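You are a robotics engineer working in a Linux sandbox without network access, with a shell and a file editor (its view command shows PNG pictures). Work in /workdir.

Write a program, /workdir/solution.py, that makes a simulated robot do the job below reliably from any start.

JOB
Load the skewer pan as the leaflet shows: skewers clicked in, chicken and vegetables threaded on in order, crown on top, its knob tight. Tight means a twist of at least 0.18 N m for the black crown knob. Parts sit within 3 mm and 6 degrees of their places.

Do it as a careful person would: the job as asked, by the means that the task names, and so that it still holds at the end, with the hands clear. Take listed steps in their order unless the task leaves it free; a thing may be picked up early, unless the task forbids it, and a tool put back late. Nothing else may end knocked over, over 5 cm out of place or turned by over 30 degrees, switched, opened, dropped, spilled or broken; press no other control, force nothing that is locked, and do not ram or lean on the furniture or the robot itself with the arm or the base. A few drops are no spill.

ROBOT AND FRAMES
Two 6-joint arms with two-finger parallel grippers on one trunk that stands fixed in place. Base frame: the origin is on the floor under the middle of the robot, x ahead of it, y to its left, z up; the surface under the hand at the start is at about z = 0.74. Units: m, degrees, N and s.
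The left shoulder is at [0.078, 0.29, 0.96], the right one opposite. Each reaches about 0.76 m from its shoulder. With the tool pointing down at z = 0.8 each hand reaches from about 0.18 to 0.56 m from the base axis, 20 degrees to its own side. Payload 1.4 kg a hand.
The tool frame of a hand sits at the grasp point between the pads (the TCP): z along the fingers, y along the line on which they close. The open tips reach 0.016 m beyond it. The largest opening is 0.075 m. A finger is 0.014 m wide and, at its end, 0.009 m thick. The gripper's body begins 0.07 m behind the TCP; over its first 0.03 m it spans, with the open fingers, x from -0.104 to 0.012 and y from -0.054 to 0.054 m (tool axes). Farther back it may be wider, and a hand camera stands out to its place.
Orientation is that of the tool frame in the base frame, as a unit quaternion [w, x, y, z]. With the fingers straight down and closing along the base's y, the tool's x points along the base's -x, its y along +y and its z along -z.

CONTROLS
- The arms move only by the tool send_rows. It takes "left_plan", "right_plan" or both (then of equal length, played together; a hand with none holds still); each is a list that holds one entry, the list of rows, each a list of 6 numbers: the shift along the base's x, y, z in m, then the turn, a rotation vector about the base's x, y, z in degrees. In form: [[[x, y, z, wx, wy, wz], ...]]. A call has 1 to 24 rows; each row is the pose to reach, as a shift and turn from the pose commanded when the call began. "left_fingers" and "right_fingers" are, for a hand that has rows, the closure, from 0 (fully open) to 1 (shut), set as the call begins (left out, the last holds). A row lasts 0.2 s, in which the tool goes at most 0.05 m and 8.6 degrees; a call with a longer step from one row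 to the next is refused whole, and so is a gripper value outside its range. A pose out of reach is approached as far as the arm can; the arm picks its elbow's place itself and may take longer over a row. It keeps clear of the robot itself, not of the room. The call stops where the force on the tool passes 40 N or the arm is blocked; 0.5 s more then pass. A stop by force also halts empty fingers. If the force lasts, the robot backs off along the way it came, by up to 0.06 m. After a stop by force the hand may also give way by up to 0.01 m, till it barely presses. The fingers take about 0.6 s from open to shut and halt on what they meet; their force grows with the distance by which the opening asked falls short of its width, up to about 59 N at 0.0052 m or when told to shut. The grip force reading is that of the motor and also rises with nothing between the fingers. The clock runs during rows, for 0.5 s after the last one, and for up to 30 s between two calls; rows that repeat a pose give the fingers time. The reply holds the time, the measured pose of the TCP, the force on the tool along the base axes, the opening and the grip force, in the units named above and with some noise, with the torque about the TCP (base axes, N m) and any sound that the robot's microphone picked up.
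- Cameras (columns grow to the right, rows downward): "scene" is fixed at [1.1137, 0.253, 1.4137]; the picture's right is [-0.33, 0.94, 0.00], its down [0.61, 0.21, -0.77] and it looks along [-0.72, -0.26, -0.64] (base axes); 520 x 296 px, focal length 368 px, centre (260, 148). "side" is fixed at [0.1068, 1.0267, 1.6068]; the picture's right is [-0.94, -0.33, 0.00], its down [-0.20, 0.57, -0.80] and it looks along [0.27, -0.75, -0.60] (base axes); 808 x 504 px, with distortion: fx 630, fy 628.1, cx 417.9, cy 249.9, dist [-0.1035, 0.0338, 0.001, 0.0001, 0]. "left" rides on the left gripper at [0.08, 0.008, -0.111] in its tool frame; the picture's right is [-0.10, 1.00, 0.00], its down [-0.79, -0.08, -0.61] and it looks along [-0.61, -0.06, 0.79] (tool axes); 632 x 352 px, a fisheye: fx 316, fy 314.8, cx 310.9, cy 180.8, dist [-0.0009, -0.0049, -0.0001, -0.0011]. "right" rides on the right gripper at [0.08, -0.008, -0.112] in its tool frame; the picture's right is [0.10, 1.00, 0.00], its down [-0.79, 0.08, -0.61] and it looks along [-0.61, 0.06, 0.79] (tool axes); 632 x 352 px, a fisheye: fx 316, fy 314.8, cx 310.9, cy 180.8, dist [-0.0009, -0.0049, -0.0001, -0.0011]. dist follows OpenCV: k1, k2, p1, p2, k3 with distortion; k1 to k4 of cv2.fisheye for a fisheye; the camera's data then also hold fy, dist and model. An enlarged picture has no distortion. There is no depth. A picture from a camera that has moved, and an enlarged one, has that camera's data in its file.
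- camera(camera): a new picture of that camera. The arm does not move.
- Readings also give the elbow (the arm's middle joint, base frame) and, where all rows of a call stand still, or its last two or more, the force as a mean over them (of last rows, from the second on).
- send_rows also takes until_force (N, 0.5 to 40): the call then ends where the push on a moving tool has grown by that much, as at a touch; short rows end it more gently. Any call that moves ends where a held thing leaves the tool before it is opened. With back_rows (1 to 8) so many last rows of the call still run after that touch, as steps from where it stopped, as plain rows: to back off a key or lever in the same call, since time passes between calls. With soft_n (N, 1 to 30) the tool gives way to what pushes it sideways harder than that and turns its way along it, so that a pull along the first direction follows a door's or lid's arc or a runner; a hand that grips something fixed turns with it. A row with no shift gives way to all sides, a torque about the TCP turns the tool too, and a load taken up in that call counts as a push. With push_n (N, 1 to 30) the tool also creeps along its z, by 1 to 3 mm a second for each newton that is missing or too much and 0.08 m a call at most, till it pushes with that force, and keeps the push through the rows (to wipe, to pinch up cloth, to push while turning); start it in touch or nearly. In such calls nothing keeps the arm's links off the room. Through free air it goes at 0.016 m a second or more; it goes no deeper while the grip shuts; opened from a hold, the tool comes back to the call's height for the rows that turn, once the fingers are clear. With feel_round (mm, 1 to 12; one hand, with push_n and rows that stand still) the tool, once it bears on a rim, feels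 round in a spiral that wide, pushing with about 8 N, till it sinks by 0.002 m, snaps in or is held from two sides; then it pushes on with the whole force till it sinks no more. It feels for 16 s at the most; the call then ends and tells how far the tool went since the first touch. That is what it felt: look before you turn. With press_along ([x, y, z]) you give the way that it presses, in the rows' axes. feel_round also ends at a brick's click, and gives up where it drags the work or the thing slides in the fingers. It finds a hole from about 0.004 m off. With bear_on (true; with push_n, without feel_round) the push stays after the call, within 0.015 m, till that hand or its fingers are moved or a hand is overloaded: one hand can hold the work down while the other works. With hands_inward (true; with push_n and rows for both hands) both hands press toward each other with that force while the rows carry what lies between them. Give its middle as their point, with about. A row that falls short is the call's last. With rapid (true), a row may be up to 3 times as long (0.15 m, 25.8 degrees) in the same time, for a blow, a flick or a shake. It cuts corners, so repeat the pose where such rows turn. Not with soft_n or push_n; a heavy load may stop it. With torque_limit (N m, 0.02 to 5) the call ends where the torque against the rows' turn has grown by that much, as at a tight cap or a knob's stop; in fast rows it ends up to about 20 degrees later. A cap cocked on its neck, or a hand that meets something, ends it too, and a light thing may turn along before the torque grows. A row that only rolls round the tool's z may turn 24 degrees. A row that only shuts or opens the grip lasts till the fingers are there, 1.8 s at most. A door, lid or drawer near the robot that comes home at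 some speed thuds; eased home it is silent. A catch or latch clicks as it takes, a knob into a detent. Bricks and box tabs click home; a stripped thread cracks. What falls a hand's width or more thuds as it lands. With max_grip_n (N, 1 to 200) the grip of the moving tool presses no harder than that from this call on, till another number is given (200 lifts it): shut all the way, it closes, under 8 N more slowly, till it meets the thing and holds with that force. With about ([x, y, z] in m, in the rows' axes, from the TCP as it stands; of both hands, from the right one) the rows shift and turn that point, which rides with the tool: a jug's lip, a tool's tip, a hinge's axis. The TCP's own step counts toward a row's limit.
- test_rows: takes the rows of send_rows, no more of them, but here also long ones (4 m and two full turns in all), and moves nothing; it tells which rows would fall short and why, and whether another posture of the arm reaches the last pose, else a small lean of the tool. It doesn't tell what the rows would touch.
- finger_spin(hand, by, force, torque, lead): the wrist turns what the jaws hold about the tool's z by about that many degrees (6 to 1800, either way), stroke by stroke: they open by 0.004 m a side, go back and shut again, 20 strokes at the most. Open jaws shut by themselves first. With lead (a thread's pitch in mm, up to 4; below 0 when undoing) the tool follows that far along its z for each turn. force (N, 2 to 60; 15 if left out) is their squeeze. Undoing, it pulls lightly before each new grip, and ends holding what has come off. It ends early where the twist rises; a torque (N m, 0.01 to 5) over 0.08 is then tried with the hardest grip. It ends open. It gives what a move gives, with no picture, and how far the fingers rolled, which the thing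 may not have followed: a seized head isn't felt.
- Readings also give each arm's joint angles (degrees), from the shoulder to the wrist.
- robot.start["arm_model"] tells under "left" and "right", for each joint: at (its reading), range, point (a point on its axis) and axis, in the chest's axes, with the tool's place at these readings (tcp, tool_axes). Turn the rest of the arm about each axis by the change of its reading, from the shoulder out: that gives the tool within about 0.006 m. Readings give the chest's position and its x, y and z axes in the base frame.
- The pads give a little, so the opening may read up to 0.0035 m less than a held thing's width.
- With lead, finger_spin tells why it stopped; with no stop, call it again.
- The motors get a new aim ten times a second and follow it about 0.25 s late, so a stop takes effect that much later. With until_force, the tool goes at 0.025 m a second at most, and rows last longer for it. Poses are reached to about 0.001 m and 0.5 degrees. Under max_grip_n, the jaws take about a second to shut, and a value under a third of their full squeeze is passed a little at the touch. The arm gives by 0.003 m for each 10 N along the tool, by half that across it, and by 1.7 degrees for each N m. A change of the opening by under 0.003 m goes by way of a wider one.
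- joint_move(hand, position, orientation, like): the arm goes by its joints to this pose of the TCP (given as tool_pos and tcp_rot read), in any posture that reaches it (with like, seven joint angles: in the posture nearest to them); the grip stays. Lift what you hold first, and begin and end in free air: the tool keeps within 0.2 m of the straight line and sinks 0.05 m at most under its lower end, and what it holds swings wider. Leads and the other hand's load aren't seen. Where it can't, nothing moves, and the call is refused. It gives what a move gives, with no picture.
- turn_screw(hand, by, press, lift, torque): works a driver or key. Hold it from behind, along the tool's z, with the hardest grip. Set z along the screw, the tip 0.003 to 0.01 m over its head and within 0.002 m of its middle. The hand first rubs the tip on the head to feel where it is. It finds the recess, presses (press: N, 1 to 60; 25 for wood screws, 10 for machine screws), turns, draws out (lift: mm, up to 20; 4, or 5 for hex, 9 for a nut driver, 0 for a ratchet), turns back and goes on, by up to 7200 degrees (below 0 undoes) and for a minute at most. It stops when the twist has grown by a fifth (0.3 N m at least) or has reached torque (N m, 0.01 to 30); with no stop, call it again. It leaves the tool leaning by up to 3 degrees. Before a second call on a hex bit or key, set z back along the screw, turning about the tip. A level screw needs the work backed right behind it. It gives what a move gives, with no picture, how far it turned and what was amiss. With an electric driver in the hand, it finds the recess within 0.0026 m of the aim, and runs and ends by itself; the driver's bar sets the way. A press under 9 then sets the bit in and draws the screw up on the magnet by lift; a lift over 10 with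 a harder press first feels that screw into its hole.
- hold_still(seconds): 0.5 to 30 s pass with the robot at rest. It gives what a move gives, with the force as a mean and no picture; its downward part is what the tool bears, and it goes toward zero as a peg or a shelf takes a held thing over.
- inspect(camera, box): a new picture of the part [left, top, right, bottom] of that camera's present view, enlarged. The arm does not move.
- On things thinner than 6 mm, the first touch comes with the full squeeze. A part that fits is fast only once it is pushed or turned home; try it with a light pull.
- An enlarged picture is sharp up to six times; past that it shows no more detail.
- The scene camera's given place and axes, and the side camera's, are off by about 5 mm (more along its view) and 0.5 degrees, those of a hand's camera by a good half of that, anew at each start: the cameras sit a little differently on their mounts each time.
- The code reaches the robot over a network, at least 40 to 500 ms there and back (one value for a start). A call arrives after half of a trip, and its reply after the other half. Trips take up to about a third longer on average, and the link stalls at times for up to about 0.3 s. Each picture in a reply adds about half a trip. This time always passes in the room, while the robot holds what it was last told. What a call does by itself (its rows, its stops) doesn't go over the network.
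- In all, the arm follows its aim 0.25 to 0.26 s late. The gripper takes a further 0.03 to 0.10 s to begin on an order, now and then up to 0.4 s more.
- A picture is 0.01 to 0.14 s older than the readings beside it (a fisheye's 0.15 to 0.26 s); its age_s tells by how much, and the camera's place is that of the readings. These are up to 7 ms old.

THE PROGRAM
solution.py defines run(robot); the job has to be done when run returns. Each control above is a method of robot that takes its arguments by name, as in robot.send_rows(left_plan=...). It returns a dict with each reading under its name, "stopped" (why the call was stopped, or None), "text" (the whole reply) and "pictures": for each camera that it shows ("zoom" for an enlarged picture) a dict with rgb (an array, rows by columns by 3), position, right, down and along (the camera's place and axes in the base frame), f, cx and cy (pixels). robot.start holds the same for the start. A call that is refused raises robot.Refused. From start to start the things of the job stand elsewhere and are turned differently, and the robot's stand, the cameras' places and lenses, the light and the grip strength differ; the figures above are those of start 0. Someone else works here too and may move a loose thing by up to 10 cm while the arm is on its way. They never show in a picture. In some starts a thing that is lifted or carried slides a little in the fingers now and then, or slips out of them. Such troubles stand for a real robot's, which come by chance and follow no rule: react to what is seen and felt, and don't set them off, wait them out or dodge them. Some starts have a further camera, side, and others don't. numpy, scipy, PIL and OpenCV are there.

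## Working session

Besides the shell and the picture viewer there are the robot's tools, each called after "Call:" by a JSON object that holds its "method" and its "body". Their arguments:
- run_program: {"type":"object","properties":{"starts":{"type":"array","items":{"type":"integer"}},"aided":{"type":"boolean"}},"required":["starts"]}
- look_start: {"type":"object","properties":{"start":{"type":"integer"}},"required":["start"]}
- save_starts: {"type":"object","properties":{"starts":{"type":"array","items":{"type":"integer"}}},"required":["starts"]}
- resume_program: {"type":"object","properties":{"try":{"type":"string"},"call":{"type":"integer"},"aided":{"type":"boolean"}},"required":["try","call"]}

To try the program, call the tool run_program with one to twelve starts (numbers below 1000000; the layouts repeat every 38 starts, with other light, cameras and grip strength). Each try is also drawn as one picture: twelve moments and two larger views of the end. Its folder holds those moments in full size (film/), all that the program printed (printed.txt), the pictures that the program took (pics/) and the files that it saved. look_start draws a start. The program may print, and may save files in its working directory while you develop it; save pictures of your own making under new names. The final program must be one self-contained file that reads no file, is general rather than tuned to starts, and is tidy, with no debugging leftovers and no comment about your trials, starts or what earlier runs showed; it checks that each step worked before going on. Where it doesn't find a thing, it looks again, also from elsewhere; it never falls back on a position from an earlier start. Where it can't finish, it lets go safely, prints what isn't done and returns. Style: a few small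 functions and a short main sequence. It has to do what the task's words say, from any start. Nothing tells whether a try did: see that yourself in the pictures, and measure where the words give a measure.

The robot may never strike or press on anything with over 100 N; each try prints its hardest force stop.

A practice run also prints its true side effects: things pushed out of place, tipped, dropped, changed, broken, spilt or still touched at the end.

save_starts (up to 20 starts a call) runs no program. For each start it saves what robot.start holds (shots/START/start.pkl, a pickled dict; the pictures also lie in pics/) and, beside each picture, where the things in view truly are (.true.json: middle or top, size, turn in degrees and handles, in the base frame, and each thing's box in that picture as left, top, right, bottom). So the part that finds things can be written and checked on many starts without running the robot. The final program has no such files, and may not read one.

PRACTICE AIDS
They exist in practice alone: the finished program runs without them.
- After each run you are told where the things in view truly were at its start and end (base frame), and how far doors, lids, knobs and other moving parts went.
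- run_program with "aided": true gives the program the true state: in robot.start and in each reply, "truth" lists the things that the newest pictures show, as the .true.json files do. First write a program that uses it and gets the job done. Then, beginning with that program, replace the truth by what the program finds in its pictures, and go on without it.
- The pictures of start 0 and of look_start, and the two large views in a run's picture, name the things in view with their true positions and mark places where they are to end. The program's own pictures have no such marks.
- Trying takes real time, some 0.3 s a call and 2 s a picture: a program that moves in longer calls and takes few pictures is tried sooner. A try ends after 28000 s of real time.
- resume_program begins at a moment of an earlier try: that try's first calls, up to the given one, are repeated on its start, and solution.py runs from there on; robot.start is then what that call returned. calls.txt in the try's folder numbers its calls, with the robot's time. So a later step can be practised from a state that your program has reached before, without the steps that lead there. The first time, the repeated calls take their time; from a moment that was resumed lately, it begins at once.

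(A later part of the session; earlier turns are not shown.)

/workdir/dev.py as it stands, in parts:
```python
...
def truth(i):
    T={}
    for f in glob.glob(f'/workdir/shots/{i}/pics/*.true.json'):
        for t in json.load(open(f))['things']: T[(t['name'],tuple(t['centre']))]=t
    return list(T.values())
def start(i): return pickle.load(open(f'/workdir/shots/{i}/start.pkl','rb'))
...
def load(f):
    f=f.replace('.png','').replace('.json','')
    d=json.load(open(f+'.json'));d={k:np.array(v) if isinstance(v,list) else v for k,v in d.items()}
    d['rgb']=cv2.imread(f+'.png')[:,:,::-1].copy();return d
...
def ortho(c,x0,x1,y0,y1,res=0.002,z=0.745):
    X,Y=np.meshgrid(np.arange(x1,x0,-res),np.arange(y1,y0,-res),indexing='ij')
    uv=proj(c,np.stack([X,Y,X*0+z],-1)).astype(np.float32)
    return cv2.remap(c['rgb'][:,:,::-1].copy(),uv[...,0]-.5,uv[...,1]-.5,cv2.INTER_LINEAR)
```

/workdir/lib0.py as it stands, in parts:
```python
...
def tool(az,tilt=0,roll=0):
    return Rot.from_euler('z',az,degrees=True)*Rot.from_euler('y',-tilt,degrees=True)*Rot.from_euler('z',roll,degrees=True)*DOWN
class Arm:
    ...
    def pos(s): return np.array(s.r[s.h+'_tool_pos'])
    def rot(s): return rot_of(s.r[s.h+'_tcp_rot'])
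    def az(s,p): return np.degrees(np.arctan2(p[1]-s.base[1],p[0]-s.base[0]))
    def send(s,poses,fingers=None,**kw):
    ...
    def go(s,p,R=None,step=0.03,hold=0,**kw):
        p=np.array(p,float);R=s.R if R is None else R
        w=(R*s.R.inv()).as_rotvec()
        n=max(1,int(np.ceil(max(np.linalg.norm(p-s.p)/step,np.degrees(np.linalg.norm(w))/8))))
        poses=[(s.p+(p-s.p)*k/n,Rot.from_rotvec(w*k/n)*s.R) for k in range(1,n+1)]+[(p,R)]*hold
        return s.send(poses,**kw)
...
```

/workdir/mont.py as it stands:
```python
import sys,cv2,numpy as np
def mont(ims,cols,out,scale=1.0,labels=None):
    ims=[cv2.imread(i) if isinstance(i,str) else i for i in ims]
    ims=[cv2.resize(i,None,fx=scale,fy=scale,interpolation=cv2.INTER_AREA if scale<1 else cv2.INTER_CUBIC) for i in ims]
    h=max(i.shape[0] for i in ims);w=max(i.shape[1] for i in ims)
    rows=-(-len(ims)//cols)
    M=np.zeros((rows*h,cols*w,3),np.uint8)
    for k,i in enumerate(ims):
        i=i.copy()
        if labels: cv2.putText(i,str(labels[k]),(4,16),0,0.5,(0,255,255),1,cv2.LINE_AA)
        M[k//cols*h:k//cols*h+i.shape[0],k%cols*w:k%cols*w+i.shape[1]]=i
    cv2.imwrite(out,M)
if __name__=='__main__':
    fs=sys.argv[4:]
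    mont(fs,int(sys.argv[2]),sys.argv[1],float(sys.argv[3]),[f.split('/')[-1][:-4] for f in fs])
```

View /workdir/pics/m.png

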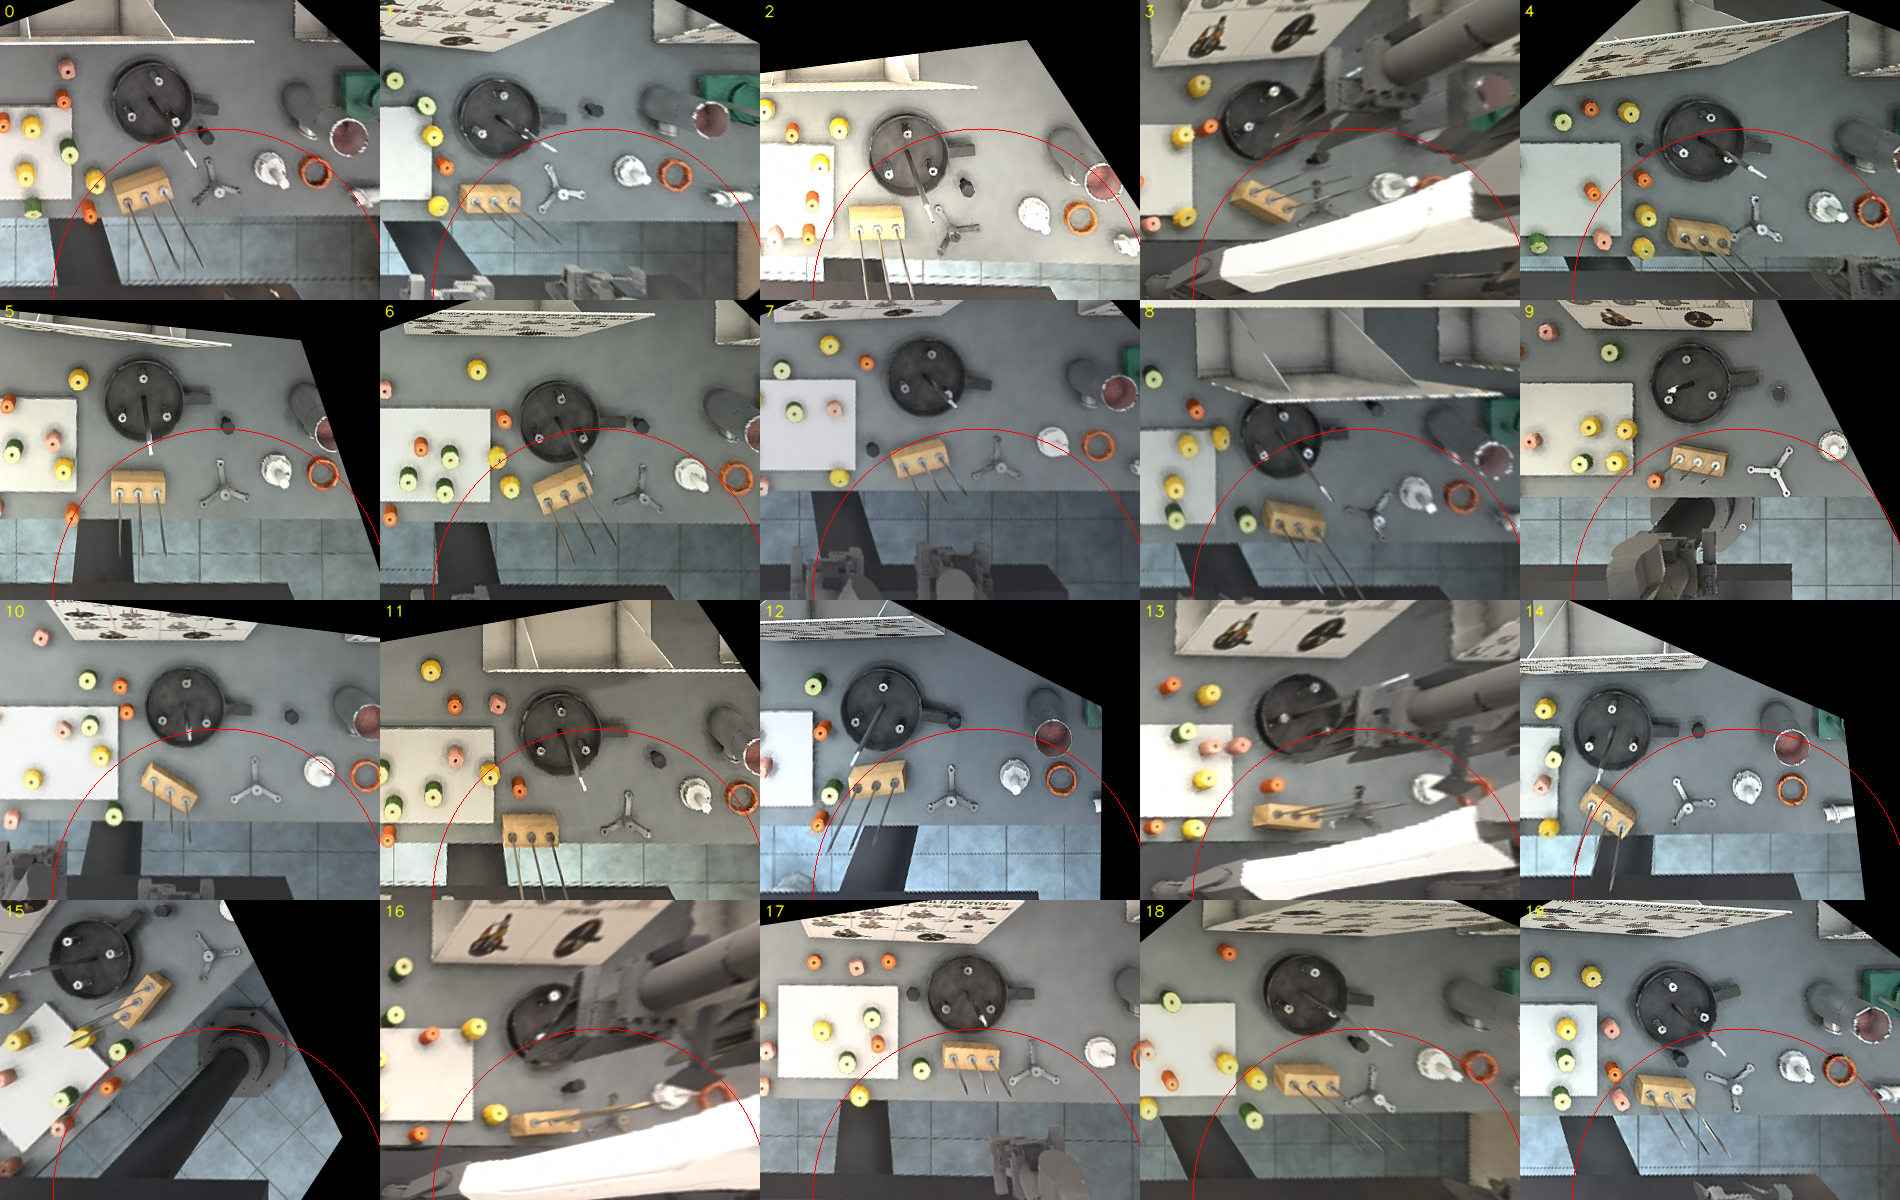

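View /workdir/pics/m2.png

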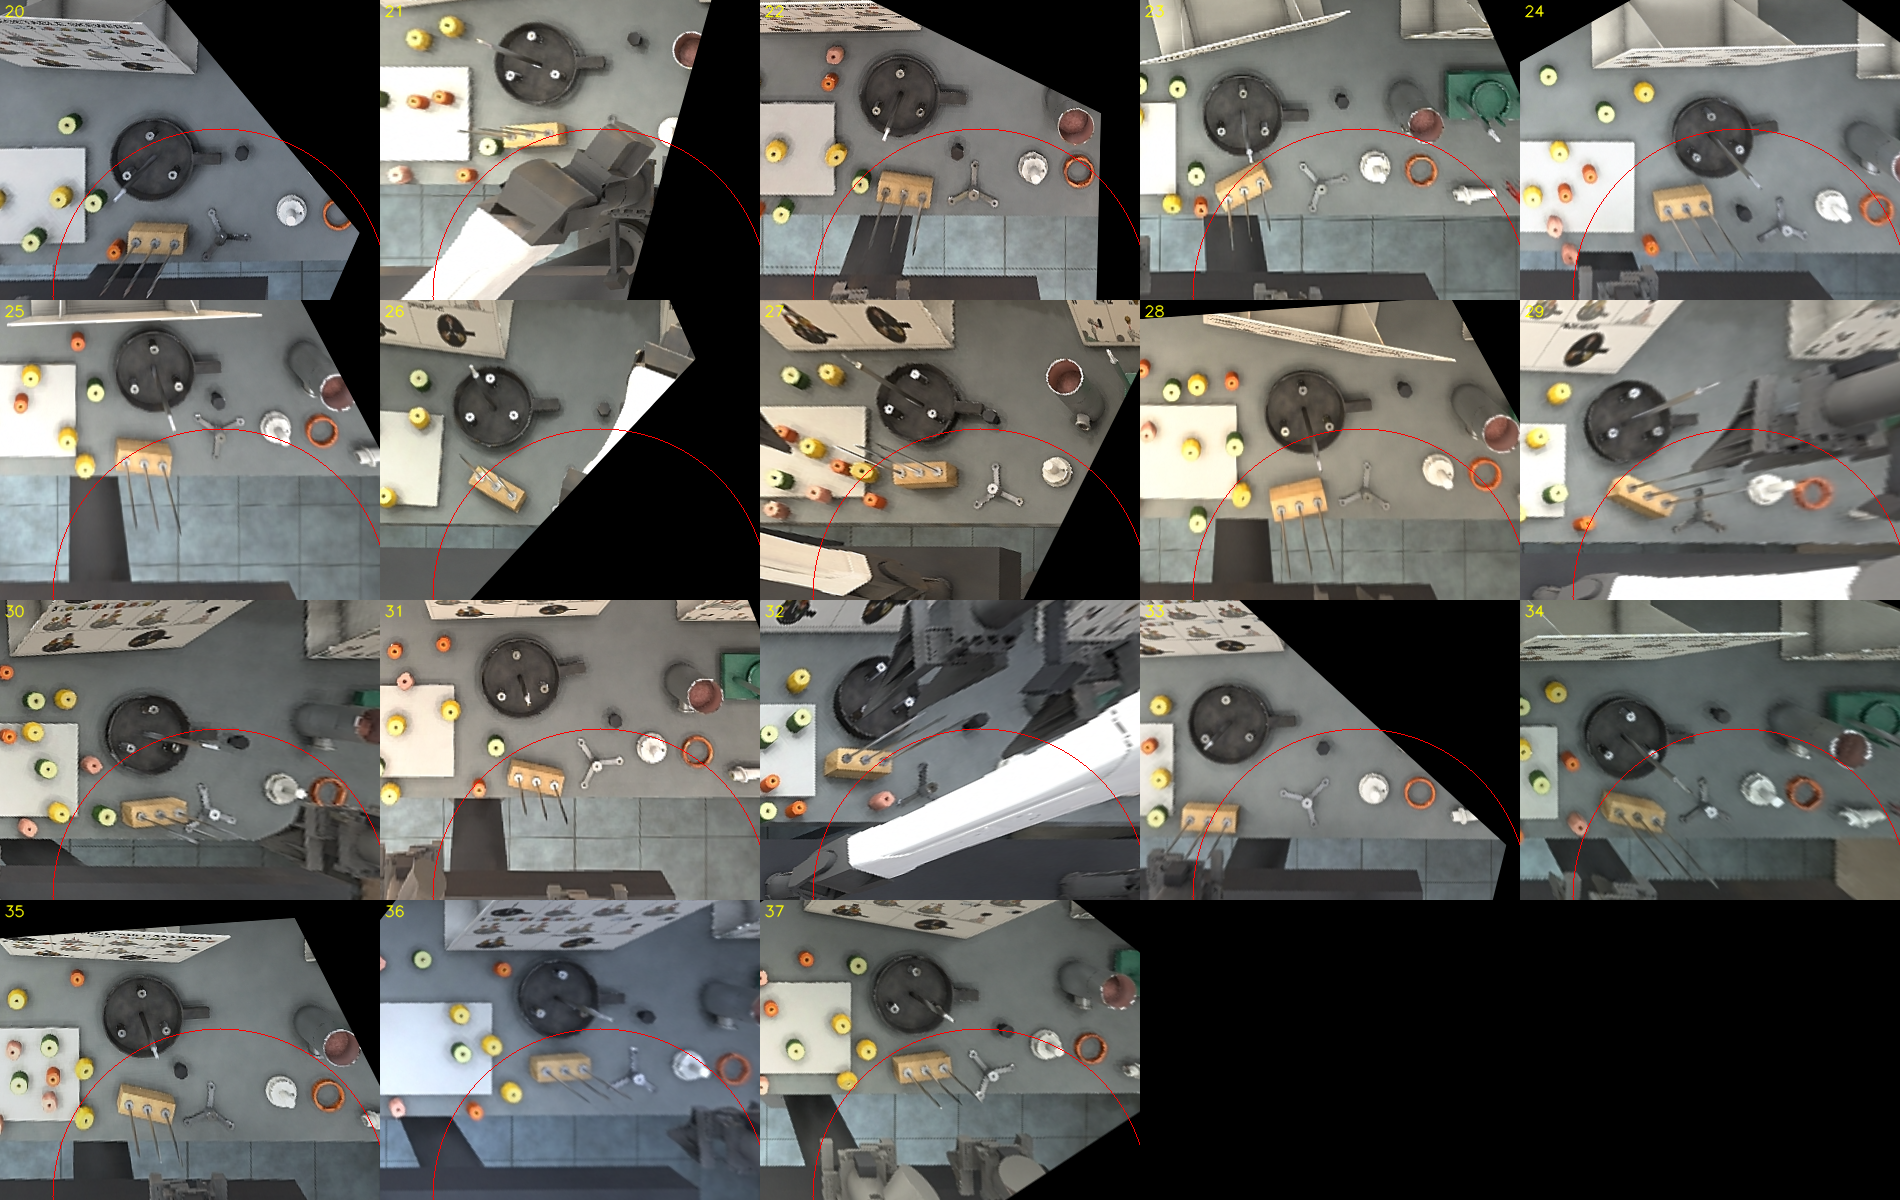

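```bash
cd /workdir; cat >> lib0.py <<'E'
J=[0,1,3,4,5,6]
class Kin:
    def __init__(s,robot,h):
        m=robot.start['arm_model'][h];s.ch=np.array(robot.start['chest position'])
        s.ax=np.array(m['axis'])[J];s.ax/=np.linalg.norm(s.ax,axis=1)[:,None];s.pt=np.array(m['point'])[J];s.at=np.array(m['at'])[J]
        s.tcp=np.array(m['tcp']);s.R0=Rot.from_matrix(np.array(m['tool_axes']).T)
    def fk(s,q):
        R=Rot.identity();t=np.zeros(3)
        for a,p,d in zip(s.ax,s.pt,np.radians(q-s.at)):
            r=Rot.from_rotvec(a*d);t=t+R.apply(p-r.apply(p));R=R*r
        return R.apply(s.tcp)+t+s.ch,R*s.R0
    def ik(s,p,R,q):
        from scipy.optimize import least_squares
        def f(q):
            a,b=s.fk(q);return np.r_[a-p,0.2*(b*R.inv()).as_rotvec()]
        return least_squares(f,q,method='lm').x
E
cat lib0.py > solution.py; cat >> solution.py <<'E'
def run(robot):
    np.set_printoptions(suppress=True,linewidth=200,precision=2,floatmode='fixed')
    A=Arm(robot,'right');K=Kin(robot,'right')
    p=np.array([0.42,-0.3,0.93])
    A.go(p,tool(A.az(p),9),hold=2)
    q=K.ik(A.p,A.R,K.at)
    last=np.array(A.r['right_joint angles'])[J]
    def step(d,rows=1,hold=1,tag=''):
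        nonlocal q,last
        P=[K.fk(q+d*(k+1)/rows) for k in range(rows)];q=q+d
        A.send(P+[P[-1]]*hold)
        qr=np.array(A.r['right_joint angles'])[J]
        print(tag,'%5.1f'%d[0],rows,hold,'moved',qr-last,'lag',q-qr,'ik-read',K.ik(A.pos(),A.rot(),qr)-qr);last=qr
    s=np.array([1,1,1,-1,1,1.])
    for d in [3,1,.5,.5,.2,.2,.2,.2,.2,-4,-1,-.5,-.5,-.2,-.2,-.2,-.2,-.2,3,1]: step(d*s)
    for d in [1,1,-4,-1,-1]: step(d*s,4,0)
    for k in range(3): step(0*s,1,4)
    s=np.array([1,-1,1,1,-1,1.])
    for d in [4,1,1,-4,-1,-1]: step(d*s,1,2)
    for rep in range(4):
      for hold in (1,2):
        step(3*s*(-1)**rep)
        amp=np.linspace(2.4,0.3,10)
        P=[]
        for k,a in enumerate(amp): P+=[K.fk(q+a*(-1)**k*np.array([0.5,1,-1,1,1,1]))]*hold
        A.send(P+[K.fk(q)]);step(0*s,tag='dither%d'%hold)
        step(-3*s*(-1)**rep)
E
```

```text
(no output)
```

Call:
{"method": "run_program", "body": {"starts": [0], "aided": true}}

```text
start 0: the program crashed; ended at 43 s after 30 calls; force stops 0; side effects: none; picture: runs/008_start0/film.png
truly, at the start (base frame, m): skewer pan middle [0.551, -0.165, 0.821], turned -97.0 degrees; squash round middle [0.5, 0.166, 0.761], turned -84.0 degrees; chicken chunk middle [0.444, 0.419, 0.751], turned -33.0 degrees; courgette round middle [0.292, 0.334, 0.757], turned 111.0 degrees; carrot round middle [0.559, 0.088, 0.751], turned -105.0 degrees; courgette round middle [0.441, 0.076, 0.761], turned 95.0 degrees; chicken chunk middle [0.634, 0.079, 0.751], turned 67.0 degrees; courgette round middle [0.299, 0.163, 0.758], turned 1.0 degrees; squash round middle [0.385, 0.182, 0.761], turned -118.0 degrees; carrot round middle [0.511, 0.236, 0.761], turned -61.0 degrees; chicken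 chunk middle [0.479, 0.359, 0.761], turned -90.0 degrees; carrot round middle [0.28, 0.022, 0.751], turned 40.0 degrees; squash round middle [0.355, 0.007, 0.751], turned -80.0 degrees; three-armed crown middle [0.347, -0.294, 0.749], turned -76.0 degrees; steel skewer middle [0.325, -0.064, 0.823], turned -72.0 degrees; steel skewer middle [0.339, -0.107, 0.823], turned -72.0 degrees
truly, at the end (base frame, m): skewer pan middle [0.551, -0.165, 0.821], turned -97.0 degrees; squash round middle [0.5, 0.166, 0.761], turned -84.0 degrees; chicken chunk middle [0.444, 0.419, 0.751], turned -33.0 degrees; courgette round middle [0.292, 0.334, 0.757], turned 111.0 degrees; carrot round middle [0.559, 0.088, 0.751], turned -105.0 degrees; courgette round middle [0.441, 0.076, 0.761], turned 95.0 degrees; chicken chunk middle [0.634, 0.079, 0.751], turned 67.0 degrees; courgette round middle [0.299, 0.163, 0.758], turned 1.0 degrees; squash round middle [0.385, 0.182, 0.761], turned -118.0 degrees; carrot round middle [0.511, 0.236, 0.761], turned -61.0 degrees; chicken chunk middle [0.479, 0.359, 0.761], turned -90.0 degrees; carrot round middle [0.28, 0.022, 0.751], turned 40.0 degrees; squash round middle [0.355, 0.007, 0.751], turned -80.0 degrees; three-armed crown middle [0.347, -0.294, 0.749], turned -76.0 degrees; steel skewer middle [0.325, -0.064, 0.823], turned -72.0 degrees; steel skewer middle [0.339, -0.107, 0.823], turned -72.0 degrees
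0 -0.30] lag [-0.49 -2.34 -0.30  0.94 -1.09 -0.79] ik-read [-0.13 -0.39  0.50 -0.15 -0.10 -0.10]
  -0.2 1 1 moved [-0.20 -0.20  0.00  0.30 -0.30 -0.20] lag [-0.49 -2.34 -0.50  0.84 -0.99 -0.79] ik-read [ 0.20 -0.38  0.50 -0.03 -0.02  0.14]
   3.0 1 1 moved [ 2.30  0.00  1.10 -1.10  1.00  1.50] lag [ 0.21  0.66  1.40 -1.06  1.01  0.71] ik-read [ 0.29 -0.80  0.88 -0.19 -0.04  0.26]
   1.0 1 1 moved [ 0.70  0.90  1.20 -1.00  0.80  0.70] lag [ 0.51  0.76  1.20 -1.06  1.21  1.01] ik-read [ 0.06 -0.86  0.89 -0.17  0.10 -0.01]
   1.0 4 0 moved [ 0.90  0.90  1.20 -1.20  1.10  0.90] lag [ 0.61  0.86  1.00 -0.86  1.11  1.11] ik-read [ 0.21 -0.46  0.45 -0.01 -0.01  0.22]
   1.0 4 0 moved [ 0.90  1.00  0.70 -0.90  0.70  0.90] lag [ 0.71  0.86  1.30 -0.96  1.41  1.21] ik-read [ 0.07 -0.46  0.37  0.27 -0.01  0.07]
  -4.0 4 0 moved [-2.90 -0.90 -1.90  1.60 -1.30 -1.90] lag [-0.39 -2.24 -0.80  1.44 -1.29 -0.89] ik-read [-0.05 -0.59  0.62 -0.21  0.08  0.01]
  -1.0 4 0 moved [-0.80 -0.90 -1.10  1.30 -1.00 -0.90] lag [-0.59 -2.34 -0.70  1.14 -1.29 -0.99] ik-read [ 0.10 -0.75  0.81 -0.05  0.08  0.08]
  -1.0 4 0 moved [-1.00 -1.10 -1.00  1.00 -1.10 -1.10] lag [-0.59 -2.24 -0.70  1.14 -1.19 -0.89] ik-read [-0.06 -0.95  0.82 -0.04 -0.00 -0.03]
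   0.0 1 4 moved [-0.10 -0.10 -0.10  0.10 -0.10 -0.10] lag [-0.49 -2.14 -0.60  1.04 -1.09 -0.79] ik-read [ 0.01 -0.88  0.87 -0.06 -0.03 -0.06]
   0.0 1 4 moved [0.00 0.00 0.00 0.00 0.00 0.00] lag [-0.49 -2.14 -0.60  1.04 -1.09 -0.79] ik-read [ 0.03 -0.56  0.54 -0.05 -0.03 -0.05]
   0.0 1 4 moved [ 0.00  0.00 -0.10  0.00  0.00  0.00] lag [-0.49 -2.14 -0.50  1.04 -1.09 -0.79] ik-read [ 0.01 -0.63  0.67 -0.12 -0.03 -0.06]
Traceback (most recent call last):
  File "solution.py", line 68, in run
    for d in [4,1,1,-4,-1,-1]: step(d*s,1,2)
                               ~~~~^^^^^^^^^
  File "solution.py", line 60, in step
    A.send(P+[P[-1]]*hold)
    ~~~~~~^^^^^^^^^^^^^^^^
  File "solution.py", line 21, in send
    s.r=s.robot.send_rows(**a,**kw)
        ~~~~~~~~~~~~~~~~~^^^^^^^^^^
Refused: row 1 steps farther than a row can; nothing moved
```

```bash
cd /workdir; d=$(ls -d runs/* | tail -1); head -36 $d/printed.txt | sed 's/ik-read.*//'
```

```text
   3.0 1 1 moved [ 2.20  0.20  3.30 -3.20  1.90  1.10] lag [ 0.51  0.66  0.90 -0.76  1.21  1.11] 
   1.0 1 1 moved [ 0.80  0.90  0.90 -0.80  1.00  0.80] lag [ 0.71  0.76  1.00 -0.96  1.21  1.31] 
   0.5 1 1 moved [ 0.40  0.50  0.20 -0.40  0.40  0.60] lag [ 0.81  0.76  1.30 -1.06  1.31  1.21] 
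   0.5 1 1 moved [ 0.60  0.50  0.50 -0.50  0.60  0.50] lag [ 0.71  0.76  1.30 -1.06  1.21  1.21] 
   0.2 1 1 moved [ 0.30  0.20  0.30 -0.30  0.40  0.40] lag [ 0.61  0.76  1.20 -0.96  1.01  1.01] 
   0.2 1 1 moved [ 0.10  0.00  0.40 -0.40  0.00  0.10] lag [ 0.71  0.96  1.00 -0.76  1.21  1.11] 
   0.2 1 1 moved [ 0.30  0.40  0.40 -0.20  0.40  0.40] lag [ 0.61  0.76  0.80 -0.76  1.01  0.91] 
   0.2 1 1 moved [ 0.20  0.00  0.10 -0.20  0.00  0.20] lag [ 0.61  0.96  0.90 -0.76  1.21  0.91] 
   0.2 1 1 moved [ 0.30  0.30  0.20 -0.20  0.30  0.10] lag [ 0.51  0.86  0.90 -0.76  1.11  1.01] 
  -4.0 1 1 moved [-3.10 -1.50 -2.10  1.80 -1.40 -2.00] lag [-0.39 -1.64 -1.00  1.44 -1.49 -0.99] 
  -1.0 1 1 moved [-0.90 -0.70 -0.90  0.80 -1.30 -1.00] lag [-0.49 -1.94 -1.10  1.64 -1.19 -0.99] 
  -0.5 1 1 moved [-0.60 -0.40 -0.60  0.70 -0.40 -0.50] lag [-0.39 -2.04 -1.00  1.44 -1.29 -0.99] 
  -0.5 1 1 moved [-0.40 -0.30 -0.80  0.60 -0.60 -0.70] lag [-0.49 -2.24 -0.70  1.34 -1.19 -0.79] 
  -0.2 1 1 moved [ 0.00  0.00 -0.20  0.40 -0.10  0.00] lag [-0.69 -2.44 -0.70  1.14 -1.29 -0.99] 
  -0.2 1 1 moved [-0.40 -0.40 -0.10  0.10 -0.40 -0.40] lag [-0.49 -2.24 -0.80  1.24 -1.09 -0.79] 
  -0.2 1 1 moved [-0.10  0.00 -0.90  0.60 -0.10 -0.10] lag [-0.59 -2.44 -0.10  0.84 -1.19 -0.89] 
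  -0.2 1 1 moved [-0.30 -0.30  0.00  0.10 -0.30 -0.30] lag [-0.49 -2.34 -0.30  0.94 -1.09 -0.79] 
  -0.2 1 1 moved [-0.20 -0.20  0.00  0.30 -0.30 -0.20] lag [-0.49 -2.34 -0.50  0.84 -0.99 -0.79] 
   3.0 1 1 moved [ 2.30  0.00  1.10 -1.10  1.00  1.50] lag [ 0.21  0.66  1.40 -1.06  1.01  0.71] 
   1.0 1 1 moved [ 0.70  0.90  1.20 -1.00  0.80  0.70] lag [ 0.51  0.76  1.20 -1.06  1.21  1.01] 
   1.0 4 0 moved [ 0.90  0.90  1.20 -1.20  1.10  0.90] lag [ 0.61  0.86  1.00 -0.86  1.11  1.11] 
   1.0 4 0 moved [ 0.90  1.00  0.70 -0.90  0.70  0.90] lag [ 0.71  0.86  1.30 -0.96  1.41  1.21] 
  -4.0 4 0 moved [-2.90 -0.90 -1.90  1.60 -1.30 -1.90] lag [-0.39 -2.24 -0.80  1.44 -1.29 -0.89] 
  -1.0 4 0 moved [-0.80 -0.90 -1.10  1.30 -1.00 -0.90] lag [-0.59 -2.34 -0.70  1.14 -1.29 -0.99] 
  -1.0 4 0 moved [-1.00 -1.10 -1.00  1.00 -1.10 -1.10] lag [-0.59 -2.24 -0.70  1.14 -1.19 -0.89] 
   0.0 1 4 moved [-0.10 -0.10 -0.10  0.10 -0.10 -0.10] lag [-0.49 -2.14 -0.60  1.04 -1.09 -0.79] 
   0.0 1 4 moved [0.00 0.00 0.00 0.00 0.00 0.00] lag [-0.49 -2.14 -0.60  1.04 -1.09 -0.79] 
   0.0 1 4 moved [ 0.00  0.00 -0.10  0.00  0.00  0.00] lag [-0.49 -2.14 -0.50  1.04 -1.09 -0.79] 
Traceback (most recent call last):
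  File "solution.py", line 68, in run
    for d in [4,1,1,-4,-1,-1]: step(d*s,1,2)
                               ~~~~^^^^^^^^^
```

```bash
cd /workdir
mkdir -p src; cat > src/arm.py <<'E'
import cv2
import numpy as np
from scipy import ndimage
from scipy.optimize import least_squares
from scipy.spatial.transform import Rotation

UP = np.array([0.0, 0.0, 1.0])
JOINTS = [0, 1, 3, 4, 5, 6]


class Trouble(Exception):
    """A step did not work."""


def turn(vector):
    """Rotation matrix of a rotation vector in radians."""
    return cv2.Rodrigues(np.asarray(vector, float))[0]


def turn_of(matrix):
    """Rotation vector in radians of a rotation matrix."""
    return Rotation.from_matrix(matrix).as_rotvec()


def spin(degrees):
    """Rotation about the vertical."""
    return turn(UP * np.radians(degrees))


def unit(vector):
    return vector / np.linalg.norm(vector, axis=-1, keepdims=True)


def bearing(vector):
    return np.degrees(np.arctan2(vector[1], vector[0]))


def attitude(heading, lean):
    """Tool axes with the fingers down, leaning towards the heading; the camera is behind them."""
    return spin(heading) @ turn([0, np.radians(180 - lean), 0])


class Arm:
    def __init__(self, robot, side):
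        self.robot, self.side = robot, side
        model = robot.start["arm_model"][side]
        chest = np.array(robot.start["chest position"])
        self.axes = unit(np.array(model["axis"])[JOINTS])
        self.points = np.array(model["point"])[JOINTS] + chest
        self.home = np.array(model["at"])[JOINTS]
        self.limits = np.array(model["range"])[JOINTS].T
        self.home_tcp = np.array(model["tcp"]) + chest
        self.home_axes = Rotation.from_matrix(np.array(model["tool_axes"]).T).as_matrix()
        self.base = self.points[0] * [1, 1, 0]
        self.lag = np.array([[-0.55, -2.0, -0.8, -1.1, -1.2, -0.9], [0.55, 0.8, 1.1, 1.1, 1.2, 1.0]])
        self.note(robot.start)
        self.aim = self.q.copy()

    def note(self, reply):
        self.reply = reply
        self.q = np.array(reply[self.side + "_joint angles"])[JOINTS]
        self.read_pos = np.array(reply[self.side + "_tool_pos"])
        self.read_rot = Rotation.from_quat(np.roll(reply[self.side + "_tcp_rot"], -1)).as_matrix()
        self.gap = reply[self.side + "_finger_gap"]
        self.force = np.array(reply[self.side + "_wrist_force"])

    def forward(self, q):
        """Tool position, tool axes and Jacobian at joint angles q."""
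        rot, shift, axes, points = np.eye(3), np.zeros(3), [], []
        for axis, point, angle in zip(self.axes, self.points, np.radians(q - self.home)):
            axes.append(rot @ axis)
            points.append(rot @ point + shift)
            step = turn(axis * angle)
            shift, rot = shift + rot @ (point - step @ point), rot @ step
        pos = rot @ self.home_tcp + shift
        return pos, rot @ self.home_axes, np.hstack([np.cross(axes, pos - points), axes]).T

    def solve(self, pos, rot, q=None, margin=2.0):
        """Joint angles for a pose, or None if it is out of reach."""
        q = self.q.copy() if q is None else q.copy()
        for _ in range(40):
            at, axes, jacobian = self.forward(q)
            error = np.r_[pos - at, turn_of(rot @ axes.T)]
            if np.abs(error).max() < 2e-5:
                return q
            step = np.degrees(np.linalg.solve(jacobian.T @ jacobian + 1e-6 * np.eye(6), jacobian.T @ error))
            q = np.clip(q + step * min(1, 20 / np.abs(step).max()), self.limits[0] + margin, self.limits[1] - margin)
        return None

    def play(self, aims, fingers=None, **options):
        """Send joint aims as rows."""
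        for first in range(0, len(aims), 24):
            pos, rot, _ = self.forward(self.aim)
            poses = [self.forward(q) for q in aims[first:first + 24]]
            rows = [np.r_[p - pos, np.degrees(turn_of(r @ rot.T))].tolist() for p, r, _ in poses]
            options[self.side + "_plan"] = [rows]
            if fingers is not None:
                options[self.side + "_fingers"] = float(fingers)
            self.note(self.robot.send_rows(**options))
            self.aim = aims[first:first + 24][-1]
            if self.reply["stopped"]:
                print("STOP", self.reply["stopped"])
                return False
        return True

    def paced(self, aims, pace):
        out, last = [], self.aim
        for aim in aims:
            (p0, r0, _), (p1, r1, _) = self.forward(last), self.forward(aim)
            n = int(max(np.linalg.norm(p1 - p0) / 0.045, np.degrees(np.linalg.norm(turn_of(r1 @ r0.T))) / 7.5)) + 1
            out += [last + (aim - last) * (k + 1) / n for k in range(n)]
            last = aim
        return out

    def track(self, path, hold=1, learn=True, **options):
        """Follow joint angles, each joint's aim leading it by what its friction takes."""
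        aims, at, aim = [], self.q.copy(), self.aim.copy()
        way = np.zeros(6)
        for q in path:
            moves = np.abs(q - at) > 0.06
            way = np.where(moves, np.sign(q - at), way)
            aim = np.where(moves, q + np.where(way > 0, self.lag[1], self.lag[0]), aim)
            at = np.where(moves, q, at)
            aims.append(aim)
        before = self.q
        free = self.play(self.paced(aims, 1) + [aim] * hold, **options)
        if free and learn:
            miss = (self.aim - self.q) - np.where(way > 0, self.lag[1], self.lag[0])
            far = np.abs(self.q - before).max() > 5
            self.lag += miss * np.array([way < 0, way > 0]) if not far else miss * (way != 0)
        return free

    def pose(self):
        return self.forward(self.q)[:2]

    def go(self, pos, rot=None, step=0.035, **options):
        p0, r0 = self.pose()
        rot = r0 if rot is None else rot
        swing = turn_of(rot @ r0.T)
        n = int(max(np.linalg.norm(pos - p0) / step, np.degrees(np.linalg.norm(swing)) / 6.5)) + 1
        path, q = [], self.q
        for k in np.arange(1, n + 1) / n:
            q = self.solve(p0 + (pos - p0) * k, turn(swing * k) @ r0, q)
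            if q is None:
                raise Trouble("out of reach %s" % np.round(pos, 3))
            path.append(q)
        return self.track(path, **options)
E
cat > src/dbg.py <<'E'

np.set_printoptions(suppress=True,linewidth=200,precision=2,floatmode='fixed')
def show(A,tag='',p=None,R=None):
    r=A.reply;h=A.side;a,b=A.pose()
    print(tag,'t',r['clock'],*(['err',(a-p)*1000] if p is not None else ['p',a*1000]),*([np.degrees(turn_of(b@R.T))] if R is not None else []),'fk-read',(a-A.read_pos)*1000,'F',r[h+'_wrist_force'],'gap',A.gap)
def things(r,name): return [t for t in r['truth'] if name in t['name']]
def pan_truth(r):
    pan=things(r,'pan')[0];y=np.radians(pan['yaw']);return np.array([*(np.array(pan['centre'][:2])-0.0335*np.array([np.cos(y),np.sin(y)])),0.74]),pan['yaw']
def proj(c,P):
    d=np.asarray(P)-c['position'];x,y,z=d@c['right'],d@c['down'],d@c['along']
    if c.get('model')=='fisheye':
        r=np.hypot(x,y)+1e-12;s=np.arctan2(r,z)/r;u,v=x*s,y*s
    else: u,v=x/z,y/z
    return np.stack([c['f']*u+c['cx'],c.get('fy',c['f'])*v+c['cy']],-1)
def zoomat(robot,cam,pic,P,half):
    u,v=proj(pic,P);h,w=pic['rgb'].shape[:2]
    u=np.clip(u,half,w-half);v=np.clip(v,half*.6,h-half*.6)
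    return robot.inspect(camera=cam,box=[int(u-half),int(v-half*.6),int(u+half),int(v+half*.6)])
E
cat src/arm.py src/dbg.py > solution.py; cat >> solution.py <<'E'
def run(robot):
    A=Arm(robot,'right');L=Arm(robot,'left');s=robot.start
    c,yaw=pan_truth(s)
    sk=np.array(things(s,'skewer')[2]['centre']);cr=np.array(things(s,'crown')[0]['centre'])
    def view(A,P,lean,dist,halves,head=0,off=0):
        R=attitude(bearing(P-A.base)+head,lean)
        p=P-R@(np.array([0.08,0,-0.111])+dist*unit(np.array([-0.61+off,0,0.79+off*.77])))
        a,_=A.pose()
        A.go(np.r_[a[:2],max(a[2],0.95)]);A.go(np.r_[p[:2],max(p[2],0.95)],R);show(A,'',np.r_[p[:2],max(p[2],0.95)],R)
        A.go(p,R);show(A,'',p,R);A.go(p,R);show(A,'',p,R)
        pic=robot.camera(camera=A.side)['pictures'][A.side]
        for Q,h in halves: zoomat(robot,A.side,pic,Q,h)
    view(A,c+[0,0,.06],9,0.27,[(c+[0,0,.06],150),(c+[0,0,.15],52),(c+[-.0275,-.048,.02],52)],off=0.2)
    view(A,cr,5,0.2,[(cr,130),(cr,52)],off=0.15)
    sc=s['pictures']['scene']
    for P in [cr,sk-[0,0,.06],sk+[0,0,.05],c+[0,0,.14],c+[0.055,0,0.02],c+[0,-.14,.01],np.array([0.385,-0.33,0.755])]: zoomat(robot,'scene',sc,P,43)
    for n in ['squash','chick','courg','carrot']:
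        P=np.array(min(things(s,n),key=lambda t:t['centre'][1]-t['centre'][0])['centre']);zoomat(robot,'scene',sc,P,43)
E
```

```text
(no output)
```

Call:
{"method": "run_program", "body": {"starts": [11], "aided": true}}

```text
start 11: the program ran to its end; ended at 20 s after 26 calls; force stops 0; side effects: none; picture: runs/009_start11/film.png
truly, at the start (base frame, m): skewer pan middle [0.484, -0.231, 0.821], turned -88.0 degrees; squash round middle [0.389, -0.023, 0.761], turned -116.0 degrees; chicken chunk middle [0.308, 0.313, 0.751], turned -8.0 degrees; courgette round middle [0.307, 0.211, 0.761], turned -175.0 degrees; carrot round middle [0.551, 0.063, 0.751], turned -75.0 degrees; courgette round middle [0.342, 0.114, 0.761], turned -63.0 degrees; chicken chunk middle [0.43, 0.06, 0.761], turned 103.0 degrees; courgette round middle [0.395, 0.243, 0.761], turned -50.0 degrees; squash round middle [0.634, 0.122, 0.751], turned -29.0 degrees; carrot round middle [0.348, -0.096, 0.751], turned -90.0 degrees; chicken chunk middle [0.552, -0.043, 0.751], turned -64.0 degrees; carrot round middle [0.228, 0.224, 0.751], turned -179.0 degrees; squash round middle [0.501, 0.293, 0.751], turned -127.0 degrees; three-armed crown middle [0.275, -0.368, 0.749], turned -94.0 degrees; steel skewer middle [0.248, -0.077, 0.823], turned -89.0 degrees; steel skewer middle [0.248, -0.122, 0.823], turned -89.0 degrees
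truly, at the end (base frame, m): skewer pan middle [0.484, -0.231, 0.821], turned -88.0 degrees; squash round middle [0.389, -0.023, 0.761], turned -116.0 degrees; chicken chunk middle [0.308, 0.313, 0.751], turned -8.0 degrees; courgette round middle [0.307, 0.211, 0.761], turned -175.0 degrees; carrot round middle [0.551, 0.063, 0.751], turned -75.0 degrees; courgette round middle [0.342, 0.114, 0.761], turned -63.0 degrees; chicken chunk middle [0.43, 0.06, 0.761], turned 103.0 degrees; courgette round middle [0.395, 0.243, 0.761], turned -50.0 degrees; squash round middle [0.634, 0.122, 0.751], turned -29.0 degrees; carrot round middle [0.348, -0.096, 0.751], turned -90.0 degrees; chicken chunk middle [0.552, -0.043, 0.751], turned -64.0 degrees; carrot round middle [0.228, 0.224, 0.751], turned -179.0 degrees; squash round middle [0.501, 0.293, 0.751], turned -127.0 degrees; three-armed crown middle [0.275, -0.368, 0.749], turned -94.0 degrees; steel skewer middle [0.248, -0.077, 0.823], turned -89.0 degrees; steel skewer middle [0.248, -0.122, 0.823], turned -89.0 degrees
 t 3.4 err [-0.40 -3.51  2.45] [ 0.27 -0.25 -0.55] fk-read [ 0.11  0.28 -0.05] F [-6.0, -1.9, -1.6] gap 0.075
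 t 4.5 err [-1.84  3.81 -1.33] [-0.52  0.28  1.05] fk-read [ 0.17 -0.61  0.03] F [0.4, -0.8, 3.1] gap 0.075
 t 5.7 err [ 0.27  2.74 -0.30] [ 0.19 -0.06  0.54] fk-read [-0.61 -0.17 -1.64] F [4.7, 1.7, 0.6] gap 0.075
 t 11.1 err [ 0.37 -1.60  1.24] [-0.23 -0.35 -0.09] fk-read [-0.79  0.01 -0.36] F [6.7, -0.7, 1.8] gap 0.075
 t 12.8 err [-3.93  3.95 -0.31] [ 0.42  1.12 -0.38] fk-read [-0.99 -1.23  0.12] F [-1.9, -1.5, 4.1] gap 0.075
 t 14.0 err [ 2.01 -0.35  0.41] [-0.20 -0.57  0.42] fk-read [ 1.05 -1.64 -0.36] F [5.2, -0.3, -2.2] gap 0.075
```

```bash
cd /workdir; d=$(ls -d runs/* | tail -1); echo $d; python3 mont.py pics/m.png 3 1 $(ls $d/pics/*.png | grep -v /000_ | head -7 | grep zoom) $(ls $d/pics/*.png | grep -v /000_ | head -1); python3 mont.py pics/m2.png 4 1 $(ls $d/pics/*.png | grep -v /000_ | tail -n +8)
```

```text
runs/009_start11
```

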